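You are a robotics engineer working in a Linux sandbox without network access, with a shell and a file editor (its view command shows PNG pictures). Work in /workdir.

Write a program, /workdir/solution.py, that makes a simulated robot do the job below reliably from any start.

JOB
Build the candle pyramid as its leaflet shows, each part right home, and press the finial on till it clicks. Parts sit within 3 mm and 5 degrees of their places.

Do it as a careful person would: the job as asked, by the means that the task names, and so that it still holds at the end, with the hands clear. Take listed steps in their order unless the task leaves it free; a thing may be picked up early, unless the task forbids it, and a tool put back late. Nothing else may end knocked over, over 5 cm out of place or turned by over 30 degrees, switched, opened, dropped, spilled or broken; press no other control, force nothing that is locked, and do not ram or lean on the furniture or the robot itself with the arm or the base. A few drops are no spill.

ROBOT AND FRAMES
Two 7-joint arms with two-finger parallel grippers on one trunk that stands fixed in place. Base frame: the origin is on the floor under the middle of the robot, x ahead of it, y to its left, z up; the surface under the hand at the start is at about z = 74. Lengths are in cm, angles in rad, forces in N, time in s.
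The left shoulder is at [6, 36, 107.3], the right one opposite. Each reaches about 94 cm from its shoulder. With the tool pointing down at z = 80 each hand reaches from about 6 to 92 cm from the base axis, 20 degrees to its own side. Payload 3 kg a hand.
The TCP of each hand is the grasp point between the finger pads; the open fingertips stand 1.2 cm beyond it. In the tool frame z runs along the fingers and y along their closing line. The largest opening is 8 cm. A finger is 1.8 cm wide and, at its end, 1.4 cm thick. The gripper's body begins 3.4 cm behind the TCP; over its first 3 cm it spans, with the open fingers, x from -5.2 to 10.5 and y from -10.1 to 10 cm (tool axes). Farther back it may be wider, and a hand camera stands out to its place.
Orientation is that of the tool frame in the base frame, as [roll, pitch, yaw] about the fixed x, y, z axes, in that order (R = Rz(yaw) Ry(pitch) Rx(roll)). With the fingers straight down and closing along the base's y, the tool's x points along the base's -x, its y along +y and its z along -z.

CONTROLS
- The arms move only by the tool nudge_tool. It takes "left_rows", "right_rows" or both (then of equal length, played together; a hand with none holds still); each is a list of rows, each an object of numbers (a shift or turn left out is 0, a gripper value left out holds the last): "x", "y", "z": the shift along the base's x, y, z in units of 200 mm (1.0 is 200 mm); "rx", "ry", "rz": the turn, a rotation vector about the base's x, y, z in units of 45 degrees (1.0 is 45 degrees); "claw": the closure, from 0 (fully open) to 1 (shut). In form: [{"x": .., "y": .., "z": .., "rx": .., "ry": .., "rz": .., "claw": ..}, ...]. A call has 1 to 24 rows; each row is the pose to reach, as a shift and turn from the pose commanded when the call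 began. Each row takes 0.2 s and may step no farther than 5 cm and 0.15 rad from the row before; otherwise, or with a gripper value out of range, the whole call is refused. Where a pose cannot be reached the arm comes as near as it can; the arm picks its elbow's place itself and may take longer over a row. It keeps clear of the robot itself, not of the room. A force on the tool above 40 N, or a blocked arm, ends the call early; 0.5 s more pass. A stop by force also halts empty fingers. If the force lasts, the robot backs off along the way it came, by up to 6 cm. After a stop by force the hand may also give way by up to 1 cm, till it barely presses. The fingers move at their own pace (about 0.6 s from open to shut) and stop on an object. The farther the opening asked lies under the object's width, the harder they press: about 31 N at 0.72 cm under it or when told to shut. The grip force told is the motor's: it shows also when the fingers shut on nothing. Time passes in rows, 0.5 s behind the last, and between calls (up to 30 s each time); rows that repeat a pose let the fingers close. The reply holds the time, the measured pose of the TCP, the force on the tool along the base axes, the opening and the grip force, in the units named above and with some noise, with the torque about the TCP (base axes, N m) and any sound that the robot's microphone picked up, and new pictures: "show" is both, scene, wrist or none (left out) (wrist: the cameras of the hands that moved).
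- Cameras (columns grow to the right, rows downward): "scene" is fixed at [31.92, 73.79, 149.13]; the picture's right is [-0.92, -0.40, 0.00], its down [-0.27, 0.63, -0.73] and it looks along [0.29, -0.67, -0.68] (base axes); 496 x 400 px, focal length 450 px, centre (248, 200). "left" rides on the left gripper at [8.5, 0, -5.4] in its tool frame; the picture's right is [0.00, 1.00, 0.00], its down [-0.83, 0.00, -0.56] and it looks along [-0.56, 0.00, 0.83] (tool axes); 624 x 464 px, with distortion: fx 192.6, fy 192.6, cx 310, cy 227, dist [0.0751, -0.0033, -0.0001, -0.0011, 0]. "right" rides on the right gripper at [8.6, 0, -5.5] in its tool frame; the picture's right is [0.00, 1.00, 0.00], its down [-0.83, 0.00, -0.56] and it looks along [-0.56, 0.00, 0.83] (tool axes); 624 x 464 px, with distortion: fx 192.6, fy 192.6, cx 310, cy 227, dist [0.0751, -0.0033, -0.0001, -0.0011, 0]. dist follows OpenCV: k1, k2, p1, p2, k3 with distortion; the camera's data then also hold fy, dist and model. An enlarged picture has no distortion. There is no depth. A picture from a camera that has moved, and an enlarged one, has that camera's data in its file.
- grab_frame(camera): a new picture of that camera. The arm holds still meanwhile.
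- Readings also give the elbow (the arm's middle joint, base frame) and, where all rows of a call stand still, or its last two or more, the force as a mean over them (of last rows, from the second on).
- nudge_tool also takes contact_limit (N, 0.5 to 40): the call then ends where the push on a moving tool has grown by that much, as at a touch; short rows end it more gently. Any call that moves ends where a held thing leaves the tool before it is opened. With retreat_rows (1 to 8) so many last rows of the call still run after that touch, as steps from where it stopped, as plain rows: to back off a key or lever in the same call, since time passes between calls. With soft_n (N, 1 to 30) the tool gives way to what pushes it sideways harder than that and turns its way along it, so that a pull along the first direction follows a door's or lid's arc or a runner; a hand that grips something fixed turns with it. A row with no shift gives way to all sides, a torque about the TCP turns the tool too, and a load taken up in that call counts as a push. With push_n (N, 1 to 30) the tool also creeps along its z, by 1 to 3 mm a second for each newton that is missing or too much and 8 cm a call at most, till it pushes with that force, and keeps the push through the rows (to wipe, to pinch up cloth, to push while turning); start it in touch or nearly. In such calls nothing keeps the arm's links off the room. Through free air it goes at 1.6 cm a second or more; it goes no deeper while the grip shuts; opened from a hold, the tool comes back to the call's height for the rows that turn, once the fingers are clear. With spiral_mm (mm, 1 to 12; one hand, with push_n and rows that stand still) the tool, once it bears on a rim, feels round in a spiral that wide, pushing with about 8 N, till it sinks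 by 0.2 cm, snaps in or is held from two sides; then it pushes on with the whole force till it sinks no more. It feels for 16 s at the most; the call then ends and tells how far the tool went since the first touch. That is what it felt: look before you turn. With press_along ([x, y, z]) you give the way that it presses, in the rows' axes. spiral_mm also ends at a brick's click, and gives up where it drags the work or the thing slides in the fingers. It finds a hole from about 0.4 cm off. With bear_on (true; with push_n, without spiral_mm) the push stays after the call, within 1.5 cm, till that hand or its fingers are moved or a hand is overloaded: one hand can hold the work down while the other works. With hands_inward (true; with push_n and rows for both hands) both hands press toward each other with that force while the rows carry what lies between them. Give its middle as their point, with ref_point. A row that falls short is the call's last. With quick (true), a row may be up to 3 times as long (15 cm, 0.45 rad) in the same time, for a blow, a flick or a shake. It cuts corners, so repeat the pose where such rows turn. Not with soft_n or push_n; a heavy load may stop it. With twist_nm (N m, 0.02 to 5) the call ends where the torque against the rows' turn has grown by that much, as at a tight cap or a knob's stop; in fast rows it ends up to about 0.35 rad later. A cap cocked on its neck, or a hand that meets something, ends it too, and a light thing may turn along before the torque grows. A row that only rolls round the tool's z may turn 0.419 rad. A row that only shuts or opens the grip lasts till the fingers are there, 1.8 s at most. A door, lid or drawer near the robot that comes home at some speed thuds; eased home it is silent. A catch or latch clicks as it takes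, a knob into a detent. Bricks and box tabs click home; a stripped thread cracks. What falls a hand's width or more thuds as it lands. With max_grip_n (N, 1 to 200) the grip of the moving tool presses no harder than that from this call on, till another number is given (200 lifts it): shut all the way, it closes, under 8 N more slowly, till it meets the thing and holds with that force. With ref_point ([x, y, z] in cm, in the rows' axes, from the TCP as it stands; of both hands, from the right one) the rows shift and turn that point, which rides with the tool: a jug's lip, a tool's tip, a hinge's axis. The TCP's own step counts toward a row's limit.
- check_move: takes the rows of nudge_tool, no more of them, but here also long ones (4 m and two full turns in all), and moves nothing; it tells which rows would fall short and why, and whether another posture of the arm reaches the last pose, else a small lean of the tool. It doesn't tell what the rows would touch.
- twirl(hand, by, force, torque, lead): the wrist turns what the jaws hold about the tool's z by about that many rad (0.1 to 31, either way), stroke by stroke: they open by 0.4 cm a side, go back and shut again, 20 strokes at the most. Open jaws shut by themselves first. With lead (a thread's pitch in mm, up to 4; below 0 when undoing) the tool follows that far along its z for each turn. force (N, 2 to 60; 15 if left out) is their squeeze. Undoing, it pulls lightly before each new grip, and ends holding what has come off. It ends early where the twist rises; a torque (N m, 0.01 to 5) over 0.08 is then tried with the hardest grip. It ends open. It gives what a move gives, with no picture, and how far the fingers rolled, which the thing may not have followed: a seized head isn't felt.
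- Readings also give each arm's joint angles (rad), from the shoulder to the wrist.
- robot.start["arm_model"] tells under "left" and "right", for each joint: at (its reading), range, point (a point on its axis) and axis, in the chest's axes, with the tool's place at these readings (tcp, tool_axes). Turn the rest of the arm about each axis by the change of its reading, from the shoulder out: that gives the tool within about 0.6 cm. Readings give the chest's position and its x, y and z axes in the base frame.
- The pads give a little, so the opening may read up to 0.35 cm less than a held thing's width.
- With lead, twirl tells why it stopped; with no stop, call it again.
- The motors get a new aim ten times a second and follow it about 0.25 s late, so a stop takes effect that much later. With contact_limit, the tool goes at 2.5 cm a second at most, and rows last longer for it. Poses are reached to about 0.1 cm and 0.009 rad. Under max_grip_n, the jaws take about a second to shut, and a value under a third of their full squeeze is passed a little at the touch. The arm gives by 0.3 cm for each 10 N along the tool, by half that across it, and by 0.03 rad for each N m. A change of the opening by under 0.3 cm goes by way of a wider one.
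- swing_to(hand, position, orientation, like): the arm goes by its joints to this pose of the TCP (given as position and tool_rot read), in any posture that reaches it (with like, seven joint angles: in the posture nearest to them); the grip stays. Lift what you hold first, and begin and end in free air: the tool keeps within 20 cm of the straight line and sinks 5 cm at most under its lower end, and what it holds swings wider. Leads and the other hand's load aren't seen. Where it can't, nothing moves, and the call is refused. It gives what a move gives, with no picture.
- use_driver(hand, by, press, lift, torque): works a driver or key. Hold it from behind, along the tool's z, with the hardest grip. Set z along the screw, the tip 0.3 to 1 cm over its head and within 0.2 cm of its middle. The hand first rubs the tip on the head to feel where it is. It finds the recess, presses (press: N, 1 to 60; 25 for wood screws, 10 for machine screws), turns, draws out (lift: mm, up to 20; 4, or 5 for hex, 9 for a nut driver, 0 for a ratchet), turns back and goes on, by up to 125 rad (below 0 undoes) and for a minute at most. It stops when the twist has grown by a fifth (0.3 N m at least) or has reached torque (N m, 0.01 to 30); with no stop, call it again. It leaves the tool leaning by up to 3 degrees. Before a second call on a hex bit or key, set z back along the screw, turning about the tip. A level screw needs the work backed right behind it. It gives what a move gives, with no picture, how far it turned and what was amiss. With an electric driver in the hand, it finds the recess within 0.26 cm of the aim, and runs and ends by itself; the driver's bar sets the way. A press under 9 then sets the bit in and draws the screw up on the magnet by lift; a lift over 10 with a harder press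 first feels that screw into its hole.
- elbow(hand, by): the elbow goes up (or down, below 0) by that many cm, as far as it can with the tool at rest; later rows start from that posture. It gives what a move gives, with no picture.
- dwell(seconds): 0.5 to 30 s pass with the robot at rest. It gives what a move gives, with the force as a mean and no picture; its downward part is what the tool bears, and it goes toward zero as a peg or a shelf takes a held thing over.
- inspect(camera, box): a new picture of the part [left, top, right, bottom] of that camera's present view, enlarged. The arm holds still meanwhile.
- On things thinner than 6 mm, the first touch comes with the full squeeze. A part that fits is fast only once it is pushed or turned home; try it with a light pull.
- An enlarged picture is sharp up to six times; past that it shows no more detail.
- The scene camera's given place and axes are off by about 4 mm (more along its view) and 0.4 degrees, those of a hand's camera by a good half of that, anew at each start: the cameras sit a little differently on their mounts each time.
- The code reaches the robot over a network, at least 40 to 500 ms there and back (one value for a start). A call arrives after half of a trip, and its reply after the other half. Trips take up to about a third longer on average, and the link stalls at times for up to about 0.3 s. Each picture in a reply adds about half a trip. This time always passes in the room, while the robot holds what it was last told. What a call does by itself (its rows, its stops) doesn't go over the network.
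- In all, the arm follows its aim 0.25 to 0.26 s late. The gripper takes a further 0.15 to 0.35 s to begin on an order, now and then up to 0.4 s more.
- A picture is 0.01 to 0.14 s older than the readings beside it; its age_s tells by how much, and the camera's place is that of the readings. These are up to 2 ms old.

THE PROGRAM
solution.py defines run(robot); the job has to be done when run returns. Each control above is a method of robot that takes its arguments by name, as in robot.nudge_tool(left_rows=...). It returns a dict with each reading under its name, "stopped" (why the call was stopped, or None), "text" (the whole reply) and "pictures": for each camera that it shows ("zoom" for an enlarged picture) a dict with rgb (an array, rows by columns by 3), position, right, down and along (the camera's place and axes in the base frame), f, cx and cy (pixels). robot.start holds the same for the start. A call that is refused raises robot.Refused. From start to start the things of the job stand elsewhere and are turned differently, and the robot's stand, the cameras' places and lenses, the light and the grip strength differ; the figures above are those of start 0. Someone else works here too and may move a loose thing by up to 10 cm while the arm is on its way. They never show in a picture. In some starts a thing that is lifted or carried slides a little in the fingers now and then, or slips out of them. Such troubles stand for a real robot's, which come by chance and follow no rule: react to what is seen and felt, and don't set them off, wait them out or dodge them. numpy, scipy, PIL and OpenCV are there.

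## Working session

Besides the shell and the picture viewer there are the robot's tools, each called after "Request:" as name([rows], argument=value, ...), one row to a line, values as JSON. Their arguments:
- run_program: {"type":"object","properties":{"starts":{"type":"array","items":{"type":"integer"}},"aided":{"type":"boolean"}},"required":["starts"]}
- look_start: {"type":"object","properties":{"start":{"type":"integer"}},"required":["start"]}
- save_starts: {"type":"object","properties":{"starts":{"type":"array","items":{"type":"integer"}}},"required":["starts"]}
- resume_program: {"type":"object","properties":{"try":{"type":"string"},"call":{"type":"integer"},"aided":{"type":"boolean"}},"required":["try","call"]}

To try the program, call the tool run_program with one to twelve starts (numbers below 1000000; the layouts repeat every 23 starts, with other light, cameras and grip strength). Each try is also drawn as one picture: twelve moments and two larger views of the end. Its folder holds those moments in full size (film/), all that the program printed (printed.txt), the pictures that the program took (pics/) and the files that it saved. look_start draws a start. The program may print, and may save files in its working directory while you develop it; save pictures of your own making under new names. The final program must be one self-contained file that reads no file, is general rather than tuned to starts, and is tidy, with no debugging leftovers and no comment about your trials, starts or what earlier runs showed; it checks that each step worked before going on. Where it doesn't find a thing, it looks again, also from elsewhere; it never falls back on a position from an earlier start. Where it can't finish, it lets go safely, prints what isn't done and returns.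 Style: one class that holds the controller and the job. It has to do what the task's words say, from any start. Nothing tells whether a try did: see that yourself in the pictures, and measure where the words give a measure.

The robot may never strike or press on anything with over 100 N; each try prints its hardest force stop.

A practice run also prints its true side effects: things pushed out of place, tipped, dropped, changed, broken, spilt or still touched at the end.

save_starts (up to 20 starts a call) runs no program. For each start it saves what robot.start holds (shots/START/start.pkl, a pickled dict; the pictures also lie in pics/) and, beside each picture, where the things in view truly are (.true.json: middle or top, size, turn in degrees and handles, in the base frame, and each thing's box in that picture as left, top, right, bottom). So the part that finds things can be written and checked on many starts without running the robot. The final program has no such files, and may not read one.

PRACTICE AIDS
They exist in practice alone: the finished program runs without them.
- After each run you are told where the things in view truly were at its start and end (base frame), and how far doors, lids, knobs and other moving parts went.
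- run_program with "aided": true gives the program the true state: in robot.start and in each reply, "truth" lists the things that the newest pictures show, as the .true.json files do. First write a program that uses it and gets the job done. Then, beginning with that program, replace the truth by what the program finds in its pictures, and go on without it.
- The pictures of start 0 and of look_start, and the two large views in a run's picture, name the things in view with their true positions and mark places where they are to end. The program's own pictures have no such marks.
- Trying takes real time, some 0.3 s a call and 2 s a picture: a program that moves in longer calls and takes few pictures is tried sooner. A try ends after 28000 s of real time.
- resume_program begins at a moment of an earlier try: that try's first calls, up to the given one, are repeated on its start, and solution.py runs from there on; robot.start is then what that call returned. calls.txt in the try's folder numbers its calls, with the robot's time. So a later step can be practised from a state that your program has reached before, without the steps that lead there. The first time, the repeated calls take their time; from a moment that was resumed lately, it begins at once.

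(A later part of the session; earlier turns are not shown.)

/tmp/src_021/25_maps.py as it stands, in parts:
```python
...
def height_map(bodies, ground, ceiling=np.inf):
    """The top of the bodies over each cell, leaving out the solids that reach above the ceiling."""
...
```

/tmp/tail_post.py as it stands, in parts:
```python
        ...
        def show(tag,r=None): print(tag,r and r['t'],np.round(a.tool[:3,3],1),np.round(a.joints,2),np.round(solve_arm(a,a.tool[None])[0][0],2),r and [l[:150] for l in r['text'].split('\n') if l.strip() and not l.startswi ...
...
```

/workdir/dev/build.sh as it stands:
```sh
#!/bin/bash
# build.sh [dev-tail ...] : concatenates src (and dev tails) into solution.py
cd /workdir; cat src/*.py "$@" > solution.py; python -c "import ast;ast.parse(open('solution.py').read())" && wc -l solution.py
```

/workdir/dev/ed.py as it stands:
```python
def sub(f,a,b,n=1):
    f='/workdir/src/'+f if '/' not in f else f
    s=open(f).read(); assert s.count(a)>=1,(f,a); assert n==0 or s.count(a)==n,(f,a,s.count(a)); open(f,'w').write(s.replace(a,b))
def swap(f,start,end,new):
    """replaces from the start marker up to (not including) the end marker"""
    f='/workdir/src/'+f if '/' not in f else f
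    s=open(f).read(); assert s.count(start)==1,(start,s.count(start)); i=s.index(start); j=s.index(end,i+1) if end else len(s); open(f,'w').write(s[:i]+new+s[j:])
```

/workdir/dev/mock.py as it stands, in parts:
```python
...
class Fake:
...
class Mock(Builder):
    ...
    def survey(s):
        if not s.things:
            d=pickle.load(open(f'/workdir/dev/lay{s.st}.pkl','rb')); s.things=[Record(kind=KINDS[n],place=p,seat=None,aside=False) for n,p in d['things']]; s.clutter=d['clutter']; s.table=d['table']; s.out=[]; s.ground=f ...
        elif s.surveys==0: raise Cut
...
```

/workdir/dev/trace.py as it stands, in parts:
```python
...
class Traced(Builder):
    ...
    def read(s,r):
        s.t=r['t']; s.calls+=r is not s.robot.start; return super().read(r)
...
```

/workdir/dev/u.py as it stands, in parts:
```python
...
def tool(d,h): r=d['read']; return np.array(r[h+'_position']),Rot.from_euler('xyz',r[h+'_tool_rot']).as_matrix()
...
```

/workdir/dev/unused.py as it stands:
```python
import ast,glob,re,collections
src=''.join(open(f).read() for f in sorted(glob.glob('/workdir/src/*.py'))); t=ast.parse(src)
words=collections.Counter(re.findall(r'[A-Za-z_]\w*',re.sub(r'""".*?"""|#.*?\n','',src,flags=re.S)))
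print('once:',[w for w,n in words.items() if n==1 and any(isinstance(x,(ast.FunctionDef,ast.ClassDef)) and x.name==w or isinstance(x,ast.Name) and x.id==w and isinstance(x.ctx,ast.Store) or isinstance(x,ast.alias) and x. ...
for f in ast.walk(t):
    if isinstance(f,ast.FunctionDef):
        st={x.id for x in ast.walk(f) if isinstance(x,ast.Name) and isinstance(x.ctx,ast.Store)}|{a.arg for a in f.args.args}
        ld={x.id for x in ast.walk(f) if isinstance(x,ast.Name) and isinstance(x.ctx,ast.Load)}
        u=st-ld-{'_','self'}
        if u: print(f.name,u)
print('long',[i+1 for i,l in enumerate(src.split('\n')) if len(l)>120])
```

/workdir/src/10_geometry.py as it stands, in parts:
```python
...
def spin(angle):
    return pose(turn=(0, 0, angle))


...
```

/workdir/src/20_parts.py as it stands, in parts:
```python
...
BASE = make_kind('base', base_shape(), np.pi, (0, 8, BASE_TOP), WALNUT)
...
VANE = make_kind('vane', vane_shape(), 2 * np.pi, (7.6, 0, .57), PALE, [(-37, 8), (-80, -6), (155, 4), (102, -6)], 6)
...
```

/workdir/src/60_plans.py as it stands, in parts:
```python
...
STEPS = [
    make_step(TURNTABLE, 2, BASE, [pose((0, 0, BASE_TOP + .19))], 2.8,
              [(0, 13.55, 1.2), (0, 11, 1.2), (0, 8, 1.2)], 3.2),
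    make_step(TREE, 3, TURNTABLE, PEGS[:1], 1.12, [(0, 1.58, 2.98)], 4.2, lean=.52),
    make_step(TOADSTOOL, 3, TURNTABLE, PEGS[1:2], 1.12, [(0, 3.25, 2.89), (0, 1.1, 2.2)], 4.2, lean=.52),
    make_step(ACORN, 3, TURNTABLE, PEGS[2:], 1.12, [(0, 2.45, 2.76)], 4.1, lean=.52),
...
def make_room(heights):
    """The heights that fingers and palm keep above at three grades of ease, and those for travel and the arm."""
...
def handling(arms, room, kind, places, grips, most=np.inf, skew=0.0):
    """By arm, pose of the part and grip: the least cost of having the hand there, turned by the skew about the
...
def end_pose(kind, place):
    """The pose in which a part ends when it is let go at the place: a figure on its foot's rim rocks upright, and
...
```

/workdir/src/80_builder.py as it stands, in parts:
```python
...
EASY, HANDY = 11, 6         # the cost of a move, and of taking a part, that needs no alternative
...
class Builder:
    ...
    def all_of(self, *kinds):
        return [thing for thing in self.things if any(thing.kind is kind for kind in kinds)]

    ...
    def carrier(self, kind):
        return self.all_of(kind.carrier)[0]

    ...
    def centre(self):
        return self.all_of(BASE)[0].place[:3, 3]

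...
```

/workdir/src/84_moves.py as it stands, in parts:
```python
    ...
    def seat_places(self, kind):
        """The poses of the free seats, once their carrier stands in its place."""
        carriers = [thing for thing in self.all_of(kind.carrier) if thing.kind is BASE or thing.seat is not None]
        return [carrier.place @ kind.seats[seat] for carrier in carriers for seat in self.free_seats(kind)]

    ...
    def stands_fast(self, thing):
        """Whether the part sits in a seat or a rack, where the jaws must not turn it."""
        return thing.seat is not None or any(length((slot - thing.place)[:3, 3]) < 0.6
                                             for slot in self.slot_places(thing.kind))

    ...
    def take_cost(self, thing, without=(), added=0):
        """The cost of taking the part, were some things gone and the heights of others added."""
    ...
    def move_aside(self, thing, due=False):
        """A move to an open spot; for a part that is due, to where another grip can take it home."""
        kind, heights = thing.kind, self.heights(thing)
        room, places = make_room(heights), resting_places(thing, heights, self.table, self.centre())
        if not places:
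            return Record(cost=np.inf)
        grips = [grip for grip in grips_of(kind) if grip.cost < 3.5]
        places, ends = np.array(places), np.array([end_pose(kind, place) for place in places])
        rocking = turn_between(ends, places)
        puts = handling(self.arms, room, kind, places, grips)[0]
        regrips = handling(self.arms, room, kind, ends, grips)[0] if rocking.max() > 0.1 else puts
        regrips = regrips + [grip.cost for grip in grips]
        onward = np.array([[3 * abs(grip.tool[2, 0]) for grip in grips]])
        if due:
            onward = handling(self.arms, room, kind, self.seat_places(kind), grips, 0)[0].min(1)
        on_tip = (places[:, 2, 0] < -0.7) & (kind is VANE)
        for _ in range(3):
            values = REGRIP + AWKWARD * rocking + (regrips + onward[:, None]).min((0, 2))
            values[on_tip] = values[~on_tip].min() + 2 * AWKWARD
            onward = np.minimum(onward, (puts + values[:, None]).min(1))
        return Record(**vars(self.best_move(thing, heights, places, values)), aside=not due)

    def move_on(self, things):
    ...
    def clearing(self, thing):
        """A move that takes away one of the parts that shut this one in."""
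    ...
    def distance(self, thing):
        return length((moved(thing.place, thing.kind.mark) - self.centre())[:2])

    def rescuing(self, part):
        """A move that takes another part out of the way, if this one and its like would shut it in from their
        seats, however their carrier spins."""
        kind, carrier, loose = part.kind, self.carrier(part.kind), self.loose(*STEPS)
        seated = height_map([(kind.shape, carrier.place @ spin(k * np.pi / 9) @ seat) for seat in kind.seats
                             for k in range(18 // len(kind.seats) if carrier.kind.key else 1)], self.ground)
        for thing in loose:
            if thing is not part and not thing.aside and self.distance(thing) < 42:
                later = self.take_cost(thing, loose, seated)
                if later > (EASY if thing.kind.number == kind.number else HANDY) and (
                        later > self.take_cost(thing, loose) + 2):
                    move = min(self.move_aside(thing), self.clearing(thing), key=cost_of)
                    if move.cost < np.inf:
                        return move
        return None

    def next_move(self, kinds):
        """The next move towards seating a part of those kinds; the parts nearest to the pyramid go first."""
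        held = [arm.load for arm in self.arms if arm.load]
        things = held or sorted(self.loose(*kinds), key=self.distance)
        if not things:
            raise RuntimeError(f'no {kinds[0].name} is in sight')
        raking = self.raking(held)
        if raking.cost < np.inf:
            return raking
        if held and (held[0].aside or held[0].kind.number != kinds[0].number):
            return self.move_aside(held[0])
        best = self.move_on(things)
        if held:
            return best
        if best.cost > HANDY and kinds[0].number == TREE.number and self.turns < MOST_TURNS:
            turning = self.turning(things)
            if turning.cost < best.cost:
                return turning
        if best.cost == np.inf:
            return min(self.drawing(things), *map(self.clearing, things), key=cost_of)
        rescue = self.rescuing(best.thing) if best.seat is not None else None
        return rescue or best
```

```bash
cd /workdir && export OMP_NUM_THREADS=1 && time python dev/mock.py 16 3 | cut -c1-400; cat dev/load.py dev/ed.py
```

```text
Setback: name 'righted' is not defined
16 cpu 46 sim 484 bad 0 turL0 firL6p acoR3p toaL6p canL1 canL0 canL0p canL0 pilL0 pilL0 briR2p vanL*18pv
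Setback: name 'righted' is not defined
3 cpu 267 sim 189 bad 0 turL0 acoR6p firL6p TURNL45(16) toaL~13v
import glob,pickle,time,sys,os
_src=''.join(open(_f).read() for _f in sorted(glob.glob('/workdir/src/*.py'))); _f='/tmp/all_%d.py'%(hash(_src)%1); open(_f,'w').write(_src); exec(compile(_src,_f,'exec'))
np.set_printoptions(suppress=True,precision=2,linewidth=170)
def P(x,y,z,yaw=0,roll=0,pitch=0):
    T=np.eye(4);T[:3,3]=x,y,z;T[:3,:3]=Rotation.from_euler('xyz',np.radians([roll,pitch,yaw])).as_matrix();return T
def show(T): return '(%.2f %.2f %.2f | %.1f %.1f %.1f)'%(*T[:3,3],*np.degrees(Rotation.from_matrix(T[:3,:3]).as_euler('xyz')))
def draw(v,bodies,s=1,others=(),colour=(255,255,0),im=None):
    if im is None: im=np.ascontiguousarray(cv2.resize(v.image[:,:,::-1],None,fx=s,fy=s,interpolation=cv2.INTER_CUBIC))
    for shape,place in bodies:
        i=outline_points(shape,place,v.place[:3,3],[*others,*v.hands],700); u,_=pixels_of(v,moved(place,shape.edges[i,0]))
        for a in (u+.5)*s-.5:
            if abs(a).max()<5000: cv2.circle(im,(int(a[0]*16),int(a[1]*16)),11,colour,-1,cv2.LINE_AA,4)
    return im
def sheet(ims,cols,f='/tmp/a.png',w=468):
    o=[]
    for im in ims:
        h=int(w*464/624); s=min(w/im.shape[1],h/im.shape[0]); im=cv2.resize(im,None,fx=s,fy=s,interpolation=cv2.INTER_AREA if s<1 else cv2.INTER_CUBIC); c=np.zeros((h,w,3),np.uint8); c[:im.shape[0],:im.shape[1]]=im[:h,:w]; o.append(c)
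    while len(o)%cols:o.append(o[0]*0)
    cv2.imwrite(f,np.vstack([np.hstack(o[i:i+cols]) for i in range(0,len(o),cols)]))
def sub(f,a,b,n=1):
    f='/workdir/src/'+f if '/' not in f else f
    s=open(f).read(); assert s.count(a)>=1,(f,a); assert n==0 or s.count(a)==n,(f,a,s.count(a)); open(f,'w').write(s.replace(a,b))
def swap(f,start,end,new):
    """replaces from the start marker up to (not including) the end marker"""
    f='/workdir/src/'+f if '/' not in f else f
    s=open(f).read(); assert s.count(start)==1,(start,s.count(start)); i=s.index(start); j=s.index(end,i+1) if end else len(s); open(f,'w').write(s[:i]+new+s[j:])
real	5m14.424s
user	5m12.400s
sys	0m1.920s
```

```bash
cd /workdir && export OMP_NUM_THREADS=1 && cat > dev/t_early.py <<'E'
exec(open('/workdir/dev/mock.py').read().split("if __name__")[0])
def home(b,kind): return b.all_of(BASE)[0].place if kind is BASE else home(b,kind.carrier)@kind.seats[0]
def env(b,first,last):
    return height_map([(kind.shape, home(b,kind.carrier) @ spin(k * np.pi / 9) @ seat) for kind in STEPS if first <= kind.number <= last for seat in kind.seats for k in range(18 // len(kind.seats) if kind.carrier.key else 1)], b.ground)
for st in map(int,sys.argv[1:]):
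    t0=time.process_time(); b=Mock(Fake(st)); b.st=st; b.survey()
    for kind in STEPS:
        if kind.number<5:
            for i,t in enumerate(b.all_of(kind)): t.seat=i; t.place=home(b,kind.carrier)@kind.seats[i]
    loose=b.loose(*STEPS); E={n:env(b,5,n) for n in range(5,9)}; out=[]
    for t in loose:
        if b.distance(t)<42:
            last=b.take_cost(t,loose,E[min(t.kind.number,8)])
            if last>HANDY: out.append('   %s d%.0f %s fast%d now %.1f: '%(t.kind.name,b.distance(t),show(t.place),b.stands_fast(t),b.take_cost(t,loose))+' '.join('%.1f'%b.take_cost(t,loose,E[n]) for n in range(5,min(t.kind.number,8)+1)))
    print(st,'centre',b.centre().round(0),'cpu %.0f'%(time.process_time()-t0),*out,sep='\n' if 0 else ' ',flush=True) if not out else print(st,'centre',b.centre().round(0),'cpu %.0f\n'%(time.process_time()-t0)+'\n'.join(out),flush=True)
E
timeout 500 python dev/t_early.py $(seq 0 22)
```

```text
0 centre [66. 10. 74.] cpu 11
   vane d20 (90.82 12.15 75.34 | -36.8 7.6 139.2) fast0 now 14.1: 14.1 20.5 inf inf
   finial d18 (51.84 -2.77 75.17 | -89.6 61.4 -4.8) fast0 now 3.6: 3.6 3.6 3.6 inf
1 centre [67. 10. 74.] cpu 1
2 centre [65.  9. 74.] cpu 5
   vane d20 (86.40 4.36 75.35 | -37.2 7.6 104.6) fast0 now 15.1: inf inf inf inf
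3 centre [66.  6. 74.] cpu 13
   vane d20 (46.76 2.66 75.21 | -37.2 7.7 -73.2) fast0 now 7.2: 7.2 7.2 7.2 17.5
4 centre [71.  9. 74.] cpu 14
   vane d22 (56.00 3.84 75.30 | -37.5 8.0 -128.2) fast0 now 7.2: 7.2 7.2 7.2 13.5
   vane d19 (85.01 6.48 75.29 | -36.7 7.7 51.9) fast0 now inf: inf inf inf inf
5 centre [75. -0. 74.] cpu 10
   vane d26 (81.92 -17.60 76.79 | -0.4 3.0 -89.9) fast1 now inf: inf inf inf inf
   vane d36 (58.48 -27.80 76.13 | -40.2 11.8 168.7) fast0 now 7.5: 7.5 7.5 7.5 7.5
6 centre [63. 15. 74.] cpu 9
   vane d18 (77.78 5.37 75.33 | -37.7 7.6 66.9) fast0 now 9.6: 15.5 15.5 15.5 inf
   vane d31 (86.60 19.53 75.45 | -35.5 8.0 -21.9) fast0 now 4.2: 4.3 4.3 4.3 inf
7 centre [76.  2. 74.] cpu 2
   vane d29 (86.98 -17.48 76.78 | 0.1 3.3 -89.8) fast1 now inf: inf inf inf inf
   finial d14 (79.48 -13.79 75.04 | -91.0 62.0 9.4) fast0 now 3.6: inf inf inf inf
8 centre [58.  6. 74.] cpu 5
   vane d21 (71.98 -4.26 75.19 | -37.0 7.6 32.1) fast0 now 7.5: 7.5 7.5 8.6 inf
   finial d15 (64.26 -8.37 73.96 | -0.2 0.1 10.8) fast0 now 0.0: 0.0 0.4 0.4 8.3
9 centre [66.  5. 74.] cpu 7
   vane d22 (80.16 0.86 75.26 | -36.7 7.9 6.2) fast0 now inf: inf inf inf inf
10 centre [66. 10. 74.] cpu 14
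   vane d16 (88.25 3.73 75.32 | -36.0 7.7 165.8) fast0 now inf: inf inf inf inf
   vane d17 (84.90 19.32 75.33 | -36.5 7.4 -104.9) fast0 now 9.6: 9.6 9.6 11.1 21.0
11 centre [66. -4. 74.] cpu 14
   vane d16 (87.71 2.43 75.14 | -36.2 7.5 -143.1) fast0 now inf: inf inf inf inf
   vane d18 (50.32 -3.25 75.15 | -36.9 7.8 -103.7) fast0 now 13.6: 13.6 13.6 13.6 inf
   vane d32 (70.26 -29.63 76.10 | -37.1 7.6 -36.7) fast0 now 4.5: 4.5 4.5 4.5 7.0
12 centre [73. 13. 74.] cpu 3
   vane d16 (85.67 11.05 75.26 | -37.1 7.9 67.8) fast0 now inf: inf inf inf inf
   vane d17 (55.47 13.57 75.28 | -36.2 8.0 73.6) fast0 now 3.1: 5.1 13.6 13.6 inf
13 centre [65. -4. 74.] cpu 13
   vane d22 (79.72 -4.76 75.37 | -36.5 7.7 -27.7) fast0 now 13.3: 13.3 13.3 16.4 inf
   vane d28 (84.22 5.83 75.42 | -37.7 8.0 -13.6) fast0 now 5.5: 10.0 10.0 10.0 inf
14 centre [66.  5. 74.] cpu 2
   vane d19 (49.60 -0.23 75.27 | -36.3 7.7 104.9) fast0 now 4.0: 4.0 4.0 4.0 inf
   vane d20 (79.62 6.34 75.22 | -36.1 8.0 43.3) fast0 now 5.1: 5.1 5.1 5.1 inf
15 centre [66.  0. 74.] cpu 5
   vane d18 (84.00 0.72 75.26 | -36.6 7.6 -103.6) fast0 now inf: inf inf inf inf
   finial d15 (59.03 -13.53 74.09 | 0.4 0.2 -53.7) fast0 now 0.4: 0.5 0.5 0.5 8.0
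16 centre [64.  6. 74.] cpu 4
   vane d23 (80.68 10.31 75.21 | -35.1 7.9 -37.5) fast0 now 4.3: 5.5 6.5 9.0 inf
17 centre [70. 10. 74.] cpu 13
   vane d33 (49.21 -8.54 75.22 | -37.2 7.9 -90.0) fast0 now 7.5: 7.5 7.5 7.5 7.5
   vane d22 (86.71 12.93 75.19 | -36.7 7.8 66.9) fast0 now inf: inf inf inf inf
18 centre [65.  9. 74.] cpu 6
   vane d17 (47.72 -0.86 75.23 | -36.5 7.6 78.7) fast0 now 4.5: 4.5 4.5 4.5 6.7
   vane d21 (81.71 11.52 75.25 | -36.7 7.6 69.9) fast0 now 7.6: 7.6 7.8 7.8 inf
19 centre [76. 11. 74.] cpu 5
   vane d25 (60.22 4.01 75.27 | -36.8 7.6 -136.1) fast0 now 6.4: 6.6 6.6 6.6 8.0
20 centre [67.  4. 74.] cpu 11
   vane d33 (77.40 -21.39 76.11 | -36.6 7.7 -109.8) fast0 now 8.9: 8.9 8.9 8.9 8.9
   vane d20 (82.00 2.43 75.18 | -36.3 7.8 55.4) fast0 now inf: inf inf inf inf
21 centre [65. 11. 74.] cpu 21
   vane d19 (46.37 15.56 75.24 | -37.2 7.5 -97.9) fast0 now 7.2: 7.2 7.2 7.2 inf
   vane d31 (78.01 -9.66 76.08 | -37.9 7.5 -92.6) fast0 now 10.4: 10.4 10.4 10.4 13.6
   vane d25 (82.55 7.68 75.19 | -37.1 7.8 -0.4) fast0 now 9.4: 9.4 9.4 inf inf
22 centre [67.  5. 74.] cpu 14
   vane d20 (48.76 -3.93 74.98 | -36.2 7.4 101.9) fast0 now 5.4: 5.4 5.4 5.4 15.3
   vane d17 (84.71 7.99 75.14 | -36.7 7.8 -105.2) fast0 now inf: inf inf inf inf
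   vane d26 (66.47 -19.34 76.01 | -36.0 7.8 -4.1) fast0 now 3.1: 3.1 4.3 4.3 7.7
   finial d23 (47.93 -8.83 74.86 | 70.5 88.9 170.9) fast0 now 5.7: 5.7 5.7 5.7 inf
```

```bash
cd /workdir && export OMP_NUM_THREADS=1 && cat > /tmp/e1.py <<'E'
exec(open('/workdir/dev/ed.py').read())
swap('84_moves.py',"    def rescuing(self, part):","    def next_move(self, kinds):",'''    def stand_of(self, kind):
        """The pose of a carrier in the finished pyramid, but for its spin."""
        return self.all_of(BASE)[0].place if kind is BASE else self.stand_of(kind.carrier) @ kind.seats[0]

    def envelope(self, *kinds):
        """The heights of the parts of those kinds on their seats, however their carriers spin."""
        return height_map([(kind.shape, self.stand_of(kind.carrier) @ spin(k * np.pi / 9) @ seat)
                           for kind in kinds for seat in kind.seats
                           for k in range(18 // len(kind.seats) if kind.carrier.key else 1)], self.ground)

    def shut_in(self, thing, envelope, limit):
        """Whether the envelope makes the part much harder to take, and harder than the limit."""
        loose = self.loose(*STEPS)
        later = self.take_cost(thing, loose, envelope)
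        return later > limit and later > self.take_cost(thing, loose) + 2

    def rescuing(self, part):
        """A move that takes another part out of the way, if this one and its like would shut it in. One of the
        last parts that the whole pyramid would shut in is taken out as soon as nothing loose hinders that."""
        loose, soon, whole = self.loose(*STEPS), self.envelope(part.kind), self.envelope(*STEPS)
        for thing in loose:
            if thing is not part and not thing.aside and self.distance(thing) < 42:
                if self.shut_in(thing, soon, EASY if thing.kind.number == part.kind.number else HANDY) or (
                        thing.kind.number >= VANE.number and self.shut_in(thing, whole, EASY)
                        and self.take_cost(thing) < self.take_cost(thing, loose) + 1):
                    move = min(self.move_aside(thing), self.clearing(thing), key=cost_of)
                    if move.cost < np.inf:
                        return move
        return None

''')
E
python /tmp/e1.py && cat > dev/t_early2.py <<'E'
exec(open('/workdir/dev/mock.py').read().split("if __name__")[0])
for st in map(int,sys.argv[1:]):
    t0=time.process_time(); b=Mock(Fake(st)); b.st=st; b.survey(); out=[]
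    for kind in STEPS[:1]+STEPS[1:2]+STEPS[4:-1]:
        part=min(b.loose(kind),key=b.distance)
        for _ in range(6):
            m=b.rescuing(part)
            if not m: break
            out.append('   before %s: %s %s cost %.1f take %.1f -> %s'%(kind.name,m.thing.kind.name,show(m.thing.place),m.cost,b.take_cost(m.thing),show(m.rest)))
            m.thing.place=m.rest if m.thing.kind is VANE else end_pose(m.thing.kind,m.rest); m.thing.aside=True
            out[-1]+=' then %.1f'%b.take_cost(m.thing)
        for k in STEPS:
            if k.number==kind.number:
                for i,t in enumerate(b.all_of(k)): t.seat=i; t.place=b.stand_of(k.carrier)@k.seats[i]
    print(st,'centre',b.centre().round(0),'cpu %.0f\n'%(time.process_time()-t0)+'\n'.join(out),flush=True)
E
timeout 420 python dev/t_early2.py 16 0 11 21 13 14 8 22 6 10 4 3 18 15 12
```

```text
16 centre [64.  6. 74.] cpu 15
   before fir tree: vane (80.68 10.31 75.21 | -35.1 7.9 -37.5) cost 16.6 take 4.3 -> (53.91 38.40 76.04 | -37.0 8.0 -45.0) then 4.3
0 centre [66. 10. 74.] cpu 19
   before turntable: vane (90.82 12.15 75.34 | -36.8 7.6 139.2) cost 22.1 take 5.0 -> (62.64 -21.19 76.18 | -37.0 8.0 90.0) then 4.5
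   before vane: finial (51.84 -2.77 75.17 | -89.6 61.4 -4.8) cost 20.0 take 10.2 -> (70.04 -20.04 76.02 | 45.0 90.0 0.0) then 5.2
11 centre [66. -4. 74.] cpu 42
   before turntable: vane (87.71 2.43 75.14 | -36.2 7.5 -143.1) cost 21.2 take 12.6 -> (67.73 -42.43 75.62 | -80.0 -6.0 90.0) then 3.3
   before turntable: vane (50.32 -3.25 75.15 | -36.9 7.8 -103.7) cost 18.8 take 7.0 -> (57.40 -40.83 75.62 | -80.0 -6.0 135.0) then 3.5
21 centre [65. 11. 74.] cpu 72
   before turntable: vane (46.37 15.56 75.24 | -37.2 7.5 -97.9) cost 17.7 take 7.2 -> (63.65 -40.83 74.75 | -80.0 -6.0 135.0) then 3.3
   before turntable: vane (82.55 7.68 75.19 | -37.1 7.8 -0.4) cost 20.4 take 4.9 -> (59.84 36.60 76.14 | -37.0 8.0 135.0) then 4.4
   before vane: vane (78.01 -9.66 76.08 | -37.9 7.5 -92.6) cost 23.9 take 15.8 -> (78.68 -36.02 74.75 | -80.0 -6.0 180.0) then 3.3
13 centre [65. -4. 74.] cpu 55
   before turntable: vane (79.72 -4.76 75.37 | -36.5 7.7 -27.7) cost 17.6 take 7.7 -> (61.18 -28.52 75.75 | -80.0 -6.0 180.0) then 3.3
   before pillar: pillar (69.42 14.33 75.25 | -0.1 -0.1 -0.3) cost 13.9 take 0.0 -> (55.16 20.16 75.91 | -45.0 90.0 0.0) then 3.3
   before pillar: vane (84.22 5.83 75.42 | -37.7 8.0 -13.6) cost 25.6 take 8.5 -> (86.31 16.11 75.26 | -37.0 8.0 0.0) then 5.3
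14 centre [66.  5. 74.] cpu 21
   before turntable: vane (49.60 -0.23 75.27 | -36.3 7.7 104.9) cost 15.8 take 4.0 -> (66.31 -47.64 75.28 | -37.0 8.0 0.0) then 3.1
   before turntable: vane (79.62 6.34 75.22 | -36.1 8.0 43.3) cost 17.1 take 4.3 -> (51.60 -32.34 76.14 | -37.0 8.0 45.0) then 3.6
8 centre [58.  6. 74.] cpu 30
   before turntable: vane (71.98 -4.26 75.19 | -37.0 7.6 32.1) cost 19.0 take 7.1 -> (77.44 -46.11 75.25 | -37.0 8.0 180.0) then 3.1
   before vane: finial (64.26 -8.37 73.96 | -0.2 0.1 10.8) cost 6.4 take 0.4 -> (68.75 -26.25 74.85 | 0.0 0.0 0.0) then 0.0
22 centre [67.  5. 74.] cpu 35
   before turntable: vane (48.76 -3.93 74.98 | -36.2 7.4 101.9) cost 19.2 take 5.4 -> (51.41 -41.60 75.26 | -37.0 8.0 -45.0) then 3.1
   before turntable: vane (84.71 7.99 75.14 | -36.7 7.8 -105.2) cost 33.6 take 20.9 -> (86.35 30.83 74.75 | -80.0 -6.0 -45.0) then 4.2
   before turntable: finial (47.93 -8.83 74.86 | 70.5 88.9 170.9) cost 12.8 take 5.7 -> (49.96 -3.71 75.11 | -135.0 90.0 0.0) then 5.4
6 centre [63. 15. 74.] cpu 36
   before turntable: vane (77.78 5.37 75.33 | -37.7 7.6 66.9) cost 27.3 take 7.2 -> (63.40 -30.16 75.35 | -37.0 8.0 -135.0) then 3.1
   before turntable: vane (86.60 19.53 75.45 | -35.5 8.0 -21.9) cost 20.1 take 4.2 -> (67.56 -18.89 76.25 | -37.0 8.0 0.0) then 4.8
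10 centre [66. 10. 74.] cpu 37
   before turntable: vane (88.25 3.73 75.32 | -36.0 7.7 165.8) cost 22.3 take 8.3 -> (58.59 -20.90 76.21 | -37.0 8.0 135.0) then 3.3
   before turntable: vane (84.90 19.32 75.33 | -36.5 7.4 -104.9) cost 20.0 take 8.5 -> (72.27 -11.32 75.69 | -80.0 -6.0 -90.0) then 3.3
4 centre [71.  9. 74.] cpu 33
   before turntable: vane (56.00 3.84 75.30 | -37.5 8.0 -128.2) cost 18.7 take 6.4 -> (76.18 -18.52 75.64 | -80.0 -6.0 180.0) then 3.3
   before turntable: vane (85.01 6.48 75.29 | -36.7 7.7 51.9) cost 38.5 take 19.8 -> (65.06 -12.64 76.14 | -37.0 8.0 0.0) then 4.3
<sys>:0: UserWarning: Gimbal lock detected. Setting third angle to zero since it is not possible to uniquely determine all angles.
```

```bash
cd /workdir && export OMP_NUM_THREADS=1 && cat > /tmp/e2.py <<'E'
exec(open('/workdir/dev/ed.py').read())
sub('84_moves.py','''        """A move to an open spot; for a part that is due, to where another grip can take it home."""''','''        """A move to an open spot that the pyramid won't shut in; for a part that is due, to where another grip
        can take it home."""''')
sub('84_moves.py','''        regrips = regrips + [grip.cost for grip in grips]
        onward = np.array([[3 * abs(grip.tool[2, 0]) for grip in grips]])
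        if due:
            onward = handling(self.arms, room, kind, self.seat_places(kind), grips, 0)[0].min(1)
''','''        if due:
            onward = handling(self.arms, room, kind, self.seat_places(kind), grips, 0)[0].min(1)
        else:
            onward = np.array([[3 * abs(grip.tool[2, 0]) for grip in grips]])
            later = make_room(np.maximum(heights, self.envelope(*STEPS)))
            regrips = np.minimum(handling(self.arms, later, kind, ends, grips)[0], regrips + EASY)
        regrips = regrips + [grip.cost for grip in grips]
''')
E
python /tmp/e2.py && sed -i "s/out\[-1\]+=' then %.1f'%b.take_cost(m.thing)/out[-1]+=' then %.1f, built %.1f'%(b.take_cost(m.thing),b.take_cost(m.thing,(),b.envelope(*STEPS)))/" dev/t_early2.py && timeout 330 python dev/t_early2.py 22 4 10 13 3 18 15 12 2>/dev/null
```

```text
22 centre [67.  5. 74.] cpu 40
   before turntable: vane (48.76 -3.93 74.98 | -36.2 7.4 101.9) cost 19.2 take 5.4 -> (51.41 -41.60 75.26 | -37.0 8.0 -45.0) then 3.1, built 3.1
   before turntable: vane (84.71 7.99 75.14 | -36.7 7.8 -105.2) cost 33.6 take 20.9 -> (86.35 30.83 74.75 | -80.0 -6.0 -45.0) then 4.2, built 4.2
   before turntable: finial (47.93 -8.83 74.86 | 70.5 88.9 170.9) cost 12.9 take 5.7 -> (53.79 -28.79 75.89 | 45.0 90.0 0.0) then 5.3, built 5.3
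4 centre [71.  9. 74.] cpu 29
   before turntable: vane (56.00 3.84 75.30 | -37.5 8.0 -128.2) cost 18.7 take 6.4 -> (76.18 -18.52 75.64 | -80.0 -6.0 180.0) then 3.3, built 3.3
   before turntable: vane (85.01 6.48 75.29 | -36.7 7.7 51.9) cost 49.5 take 19.8 -> (65.06 -12.64 76.14 | -37.0 8.0 0.0) then 4.3, built 16.7
10 centre [66. 10. 74.] cpu 35
   before turntable: vane (88.25 3.73 75.32 | -36.0 7.7 165.8) cost 22.3 take 8.3 -> (58.59 -20.90 76.21 | -37.0 8.0 135.0) then 3.3, built 3.3
   before turntable: vane (84.90 19.32 75.33 | -36.5 7.4 -104.9) cost 20.6 take 8.5 -> (72.27 -11.32 75.69 | -80.0 -6.0 -90.0) then 3.3, built 5.3
13 centre [65. -4. 74.] cpu 62
   before turntable: vane (79.72 -4.76 75.37 | -36.5 7.7 -27.7) cost 17.6 take 7.7 -> (58.98 -38.68 75.75 | -80.0 -6.0 90.0) then 3.6, built 3.6
   before pillar: pillar (69.42 14.33 75.25 | -0.1 -0.1 -0.3) cost 13.9 take 0.0 -> (55.16 20.16 75.91 | -45.0 90.0 0.0) then 3.3, built 3.3
   before pillar: vane (84.22 5.83 75.42 | -37.7 8.0 -13.6) cost 27.0 take 8.5 -> (51.60 23.91 76.28 | -37.0 8.0 45.0) then 4.7, built 4.7
3 centre [66.  6. 74.] cpu 28
   before turntable: vane (46.76 2.66 75.21 | -37.2 7.7 -73.2) cost 17.7 take 7.0 -> (53.98 28.82 75.54 | -80.0 -6.0 90.0) then 3.8, built 3.8
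18 centre [65.  9. 74.] cpu 25
   before turntable: vane (81.71 11.52 75.25 | -36.7 7.6 69.9) cost 20.4 take 8.6 -> (58.91 43.40 76.12 | -37.0 8.0 -45.0) then 3.1, built 3.1
15 centre [66.  0. 74.] cpu 24
   before turntable: vane (84.00 0.72 75.26 | -36.6 7.6 -103.6) cost 22.0 take 9.9 -> (61.48 -37.43 75.71 | -80.0 -6.0 90.0) then 3.5, built 3.5
   before vane: finial (59.03 -13.53 74.09 | 0.4 0.2 -53.7) cost 6.9 take 0.5 -> (60.00 30.00 74.94 | 0.0 0.0 0.0) then 0.2, built 0.2
12 centre [73. 13. 74.] cpu 23
   before turntable: vane (85.67 11.05 75.26 | -37.1 7.9 67.8) cost 35.5 take 21.5 -> (64.10 -22.34 76.16 | -37.0 8.0 45.0) then 4.3, built 4.3
   before turntable: vane (55.47 13.57 75.28 | -36.2 8.0 73.6) cost 14.9 take 3.1 -> (88.59 -38.40 75.28 | -37.0 8.0 135.0) then 3.1, built 3.1
```

```bash
cd /workdir && dev/build.sh && awk 'length>120' solution.py | head; python dev/unused.py 2>&1 | tail -5; cp solution.py bak/solution_042.py; cp -r src bak/src_042; diff bak/solution_041.py solution.py
```

```text
2450 solution.py
once: ['SimpleNamespace', 'inv', '__init__', 'run']
long []
1936c1936,1937
<         """A move to an open spot; for a part that is due, to where another grip can take it home."""
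---
>         """A move to an open spot that the pyramid won't shut in; for a part that is due, to where another grip
>         can take it home."""
1946,1947d1946
<         regrips = regrips + [grip.cost for grip in grips]
<         onward = np.array([[3 * abs(grip.tool[2, 0]) for grip in grips]])
1949a1949,1953
>         else:
>             onward = np.array([[3 * abs(grip.tool[2, 0]) for grip in grips]])
>             later = make_room(np.maximum(heights, self.envelope(*STEPS)))
>             regrips = np.minimum(handling(self.arms, later, kind, ends, grips)[0], regrips + EASY)
>         regrips = regrips + [grip.cost for grip in grips]
2046a2051,2066
>     def stand_of(self, kind):
>         """The pose of a carrier in the finished pyramid, but for its spin."""
>         return self.all_of(BASE)[0].place if kind is BASE else self.stand_of(kind.carrier) @ kind.seats[0]
> 
>     def envelope(self, *kinds):
>         """The heights of the parts of those kinds on their seats, however their carriers spin."""
>         return height_map([(kind.shape, self.stand_of(kind.carrier) @ spin(k * np.pi / 9) @ seat)
>                            for kind in kinds for seat in kind.seats
>                            for k in range(18 // len(kind.seats) if kind.carrier.key else 1)], self.ground)
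> 
>     def shut_in(self, thing, envelope, limit):
>         """Whether the envelope makes the part much harder to take, and harder than the limit."""
>         loose = self.loose(*STEPS)
>         later = self.take_cost(thing, loose, envelope)
>         return later > limit and later > self.take_cost(thing, loose) + 2
> 
2048,2052c2068,2070
<         """A move that takes another part out of the way, if this one and its like would shut it in from their
<         seats, however their carrier spins."""
<         kind, carrier, loose = part.kind, self.carrier(part.kind), self.loose(*STEPS)
<         seated = height_map([(kind.shape, carrier.place @ spin(k * np.pi / 9) @ seat) for seat in kind.seats
<                              for k in range(18 // len(kind.seats) if carrier.kind.key else 1)], self.ground)
---
>         """A move that takes another part out of the way, if this one and its like would shut it in. One of the
>         last parts that the whole pyramid would shut in is taken out as soon as nothing loose hinders that."""
>         loose, soon, whole = self.loose(*STEPS), self.envelope(part.kind), self.envelope(*STEPS)
2055,2057c2073,2075
<                 later = self.take_cost(thing, loose, seated)
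<                 if later > (EASY if thing.kind.number == kind.number else HANDY) and (
<                         later > self.take_cost(thing, loose) + 2):
---
>                 if self.shut_in(thing, soon, EASY if thing.kind.number == part.kind.number else HANDY) or (
>                         thing.kind.number >= VANE.number and self.shut_in(thing, whole, EASY)
>                         and self.take_cost(thing) < self.take_cost(thing, loose) + 1):
```

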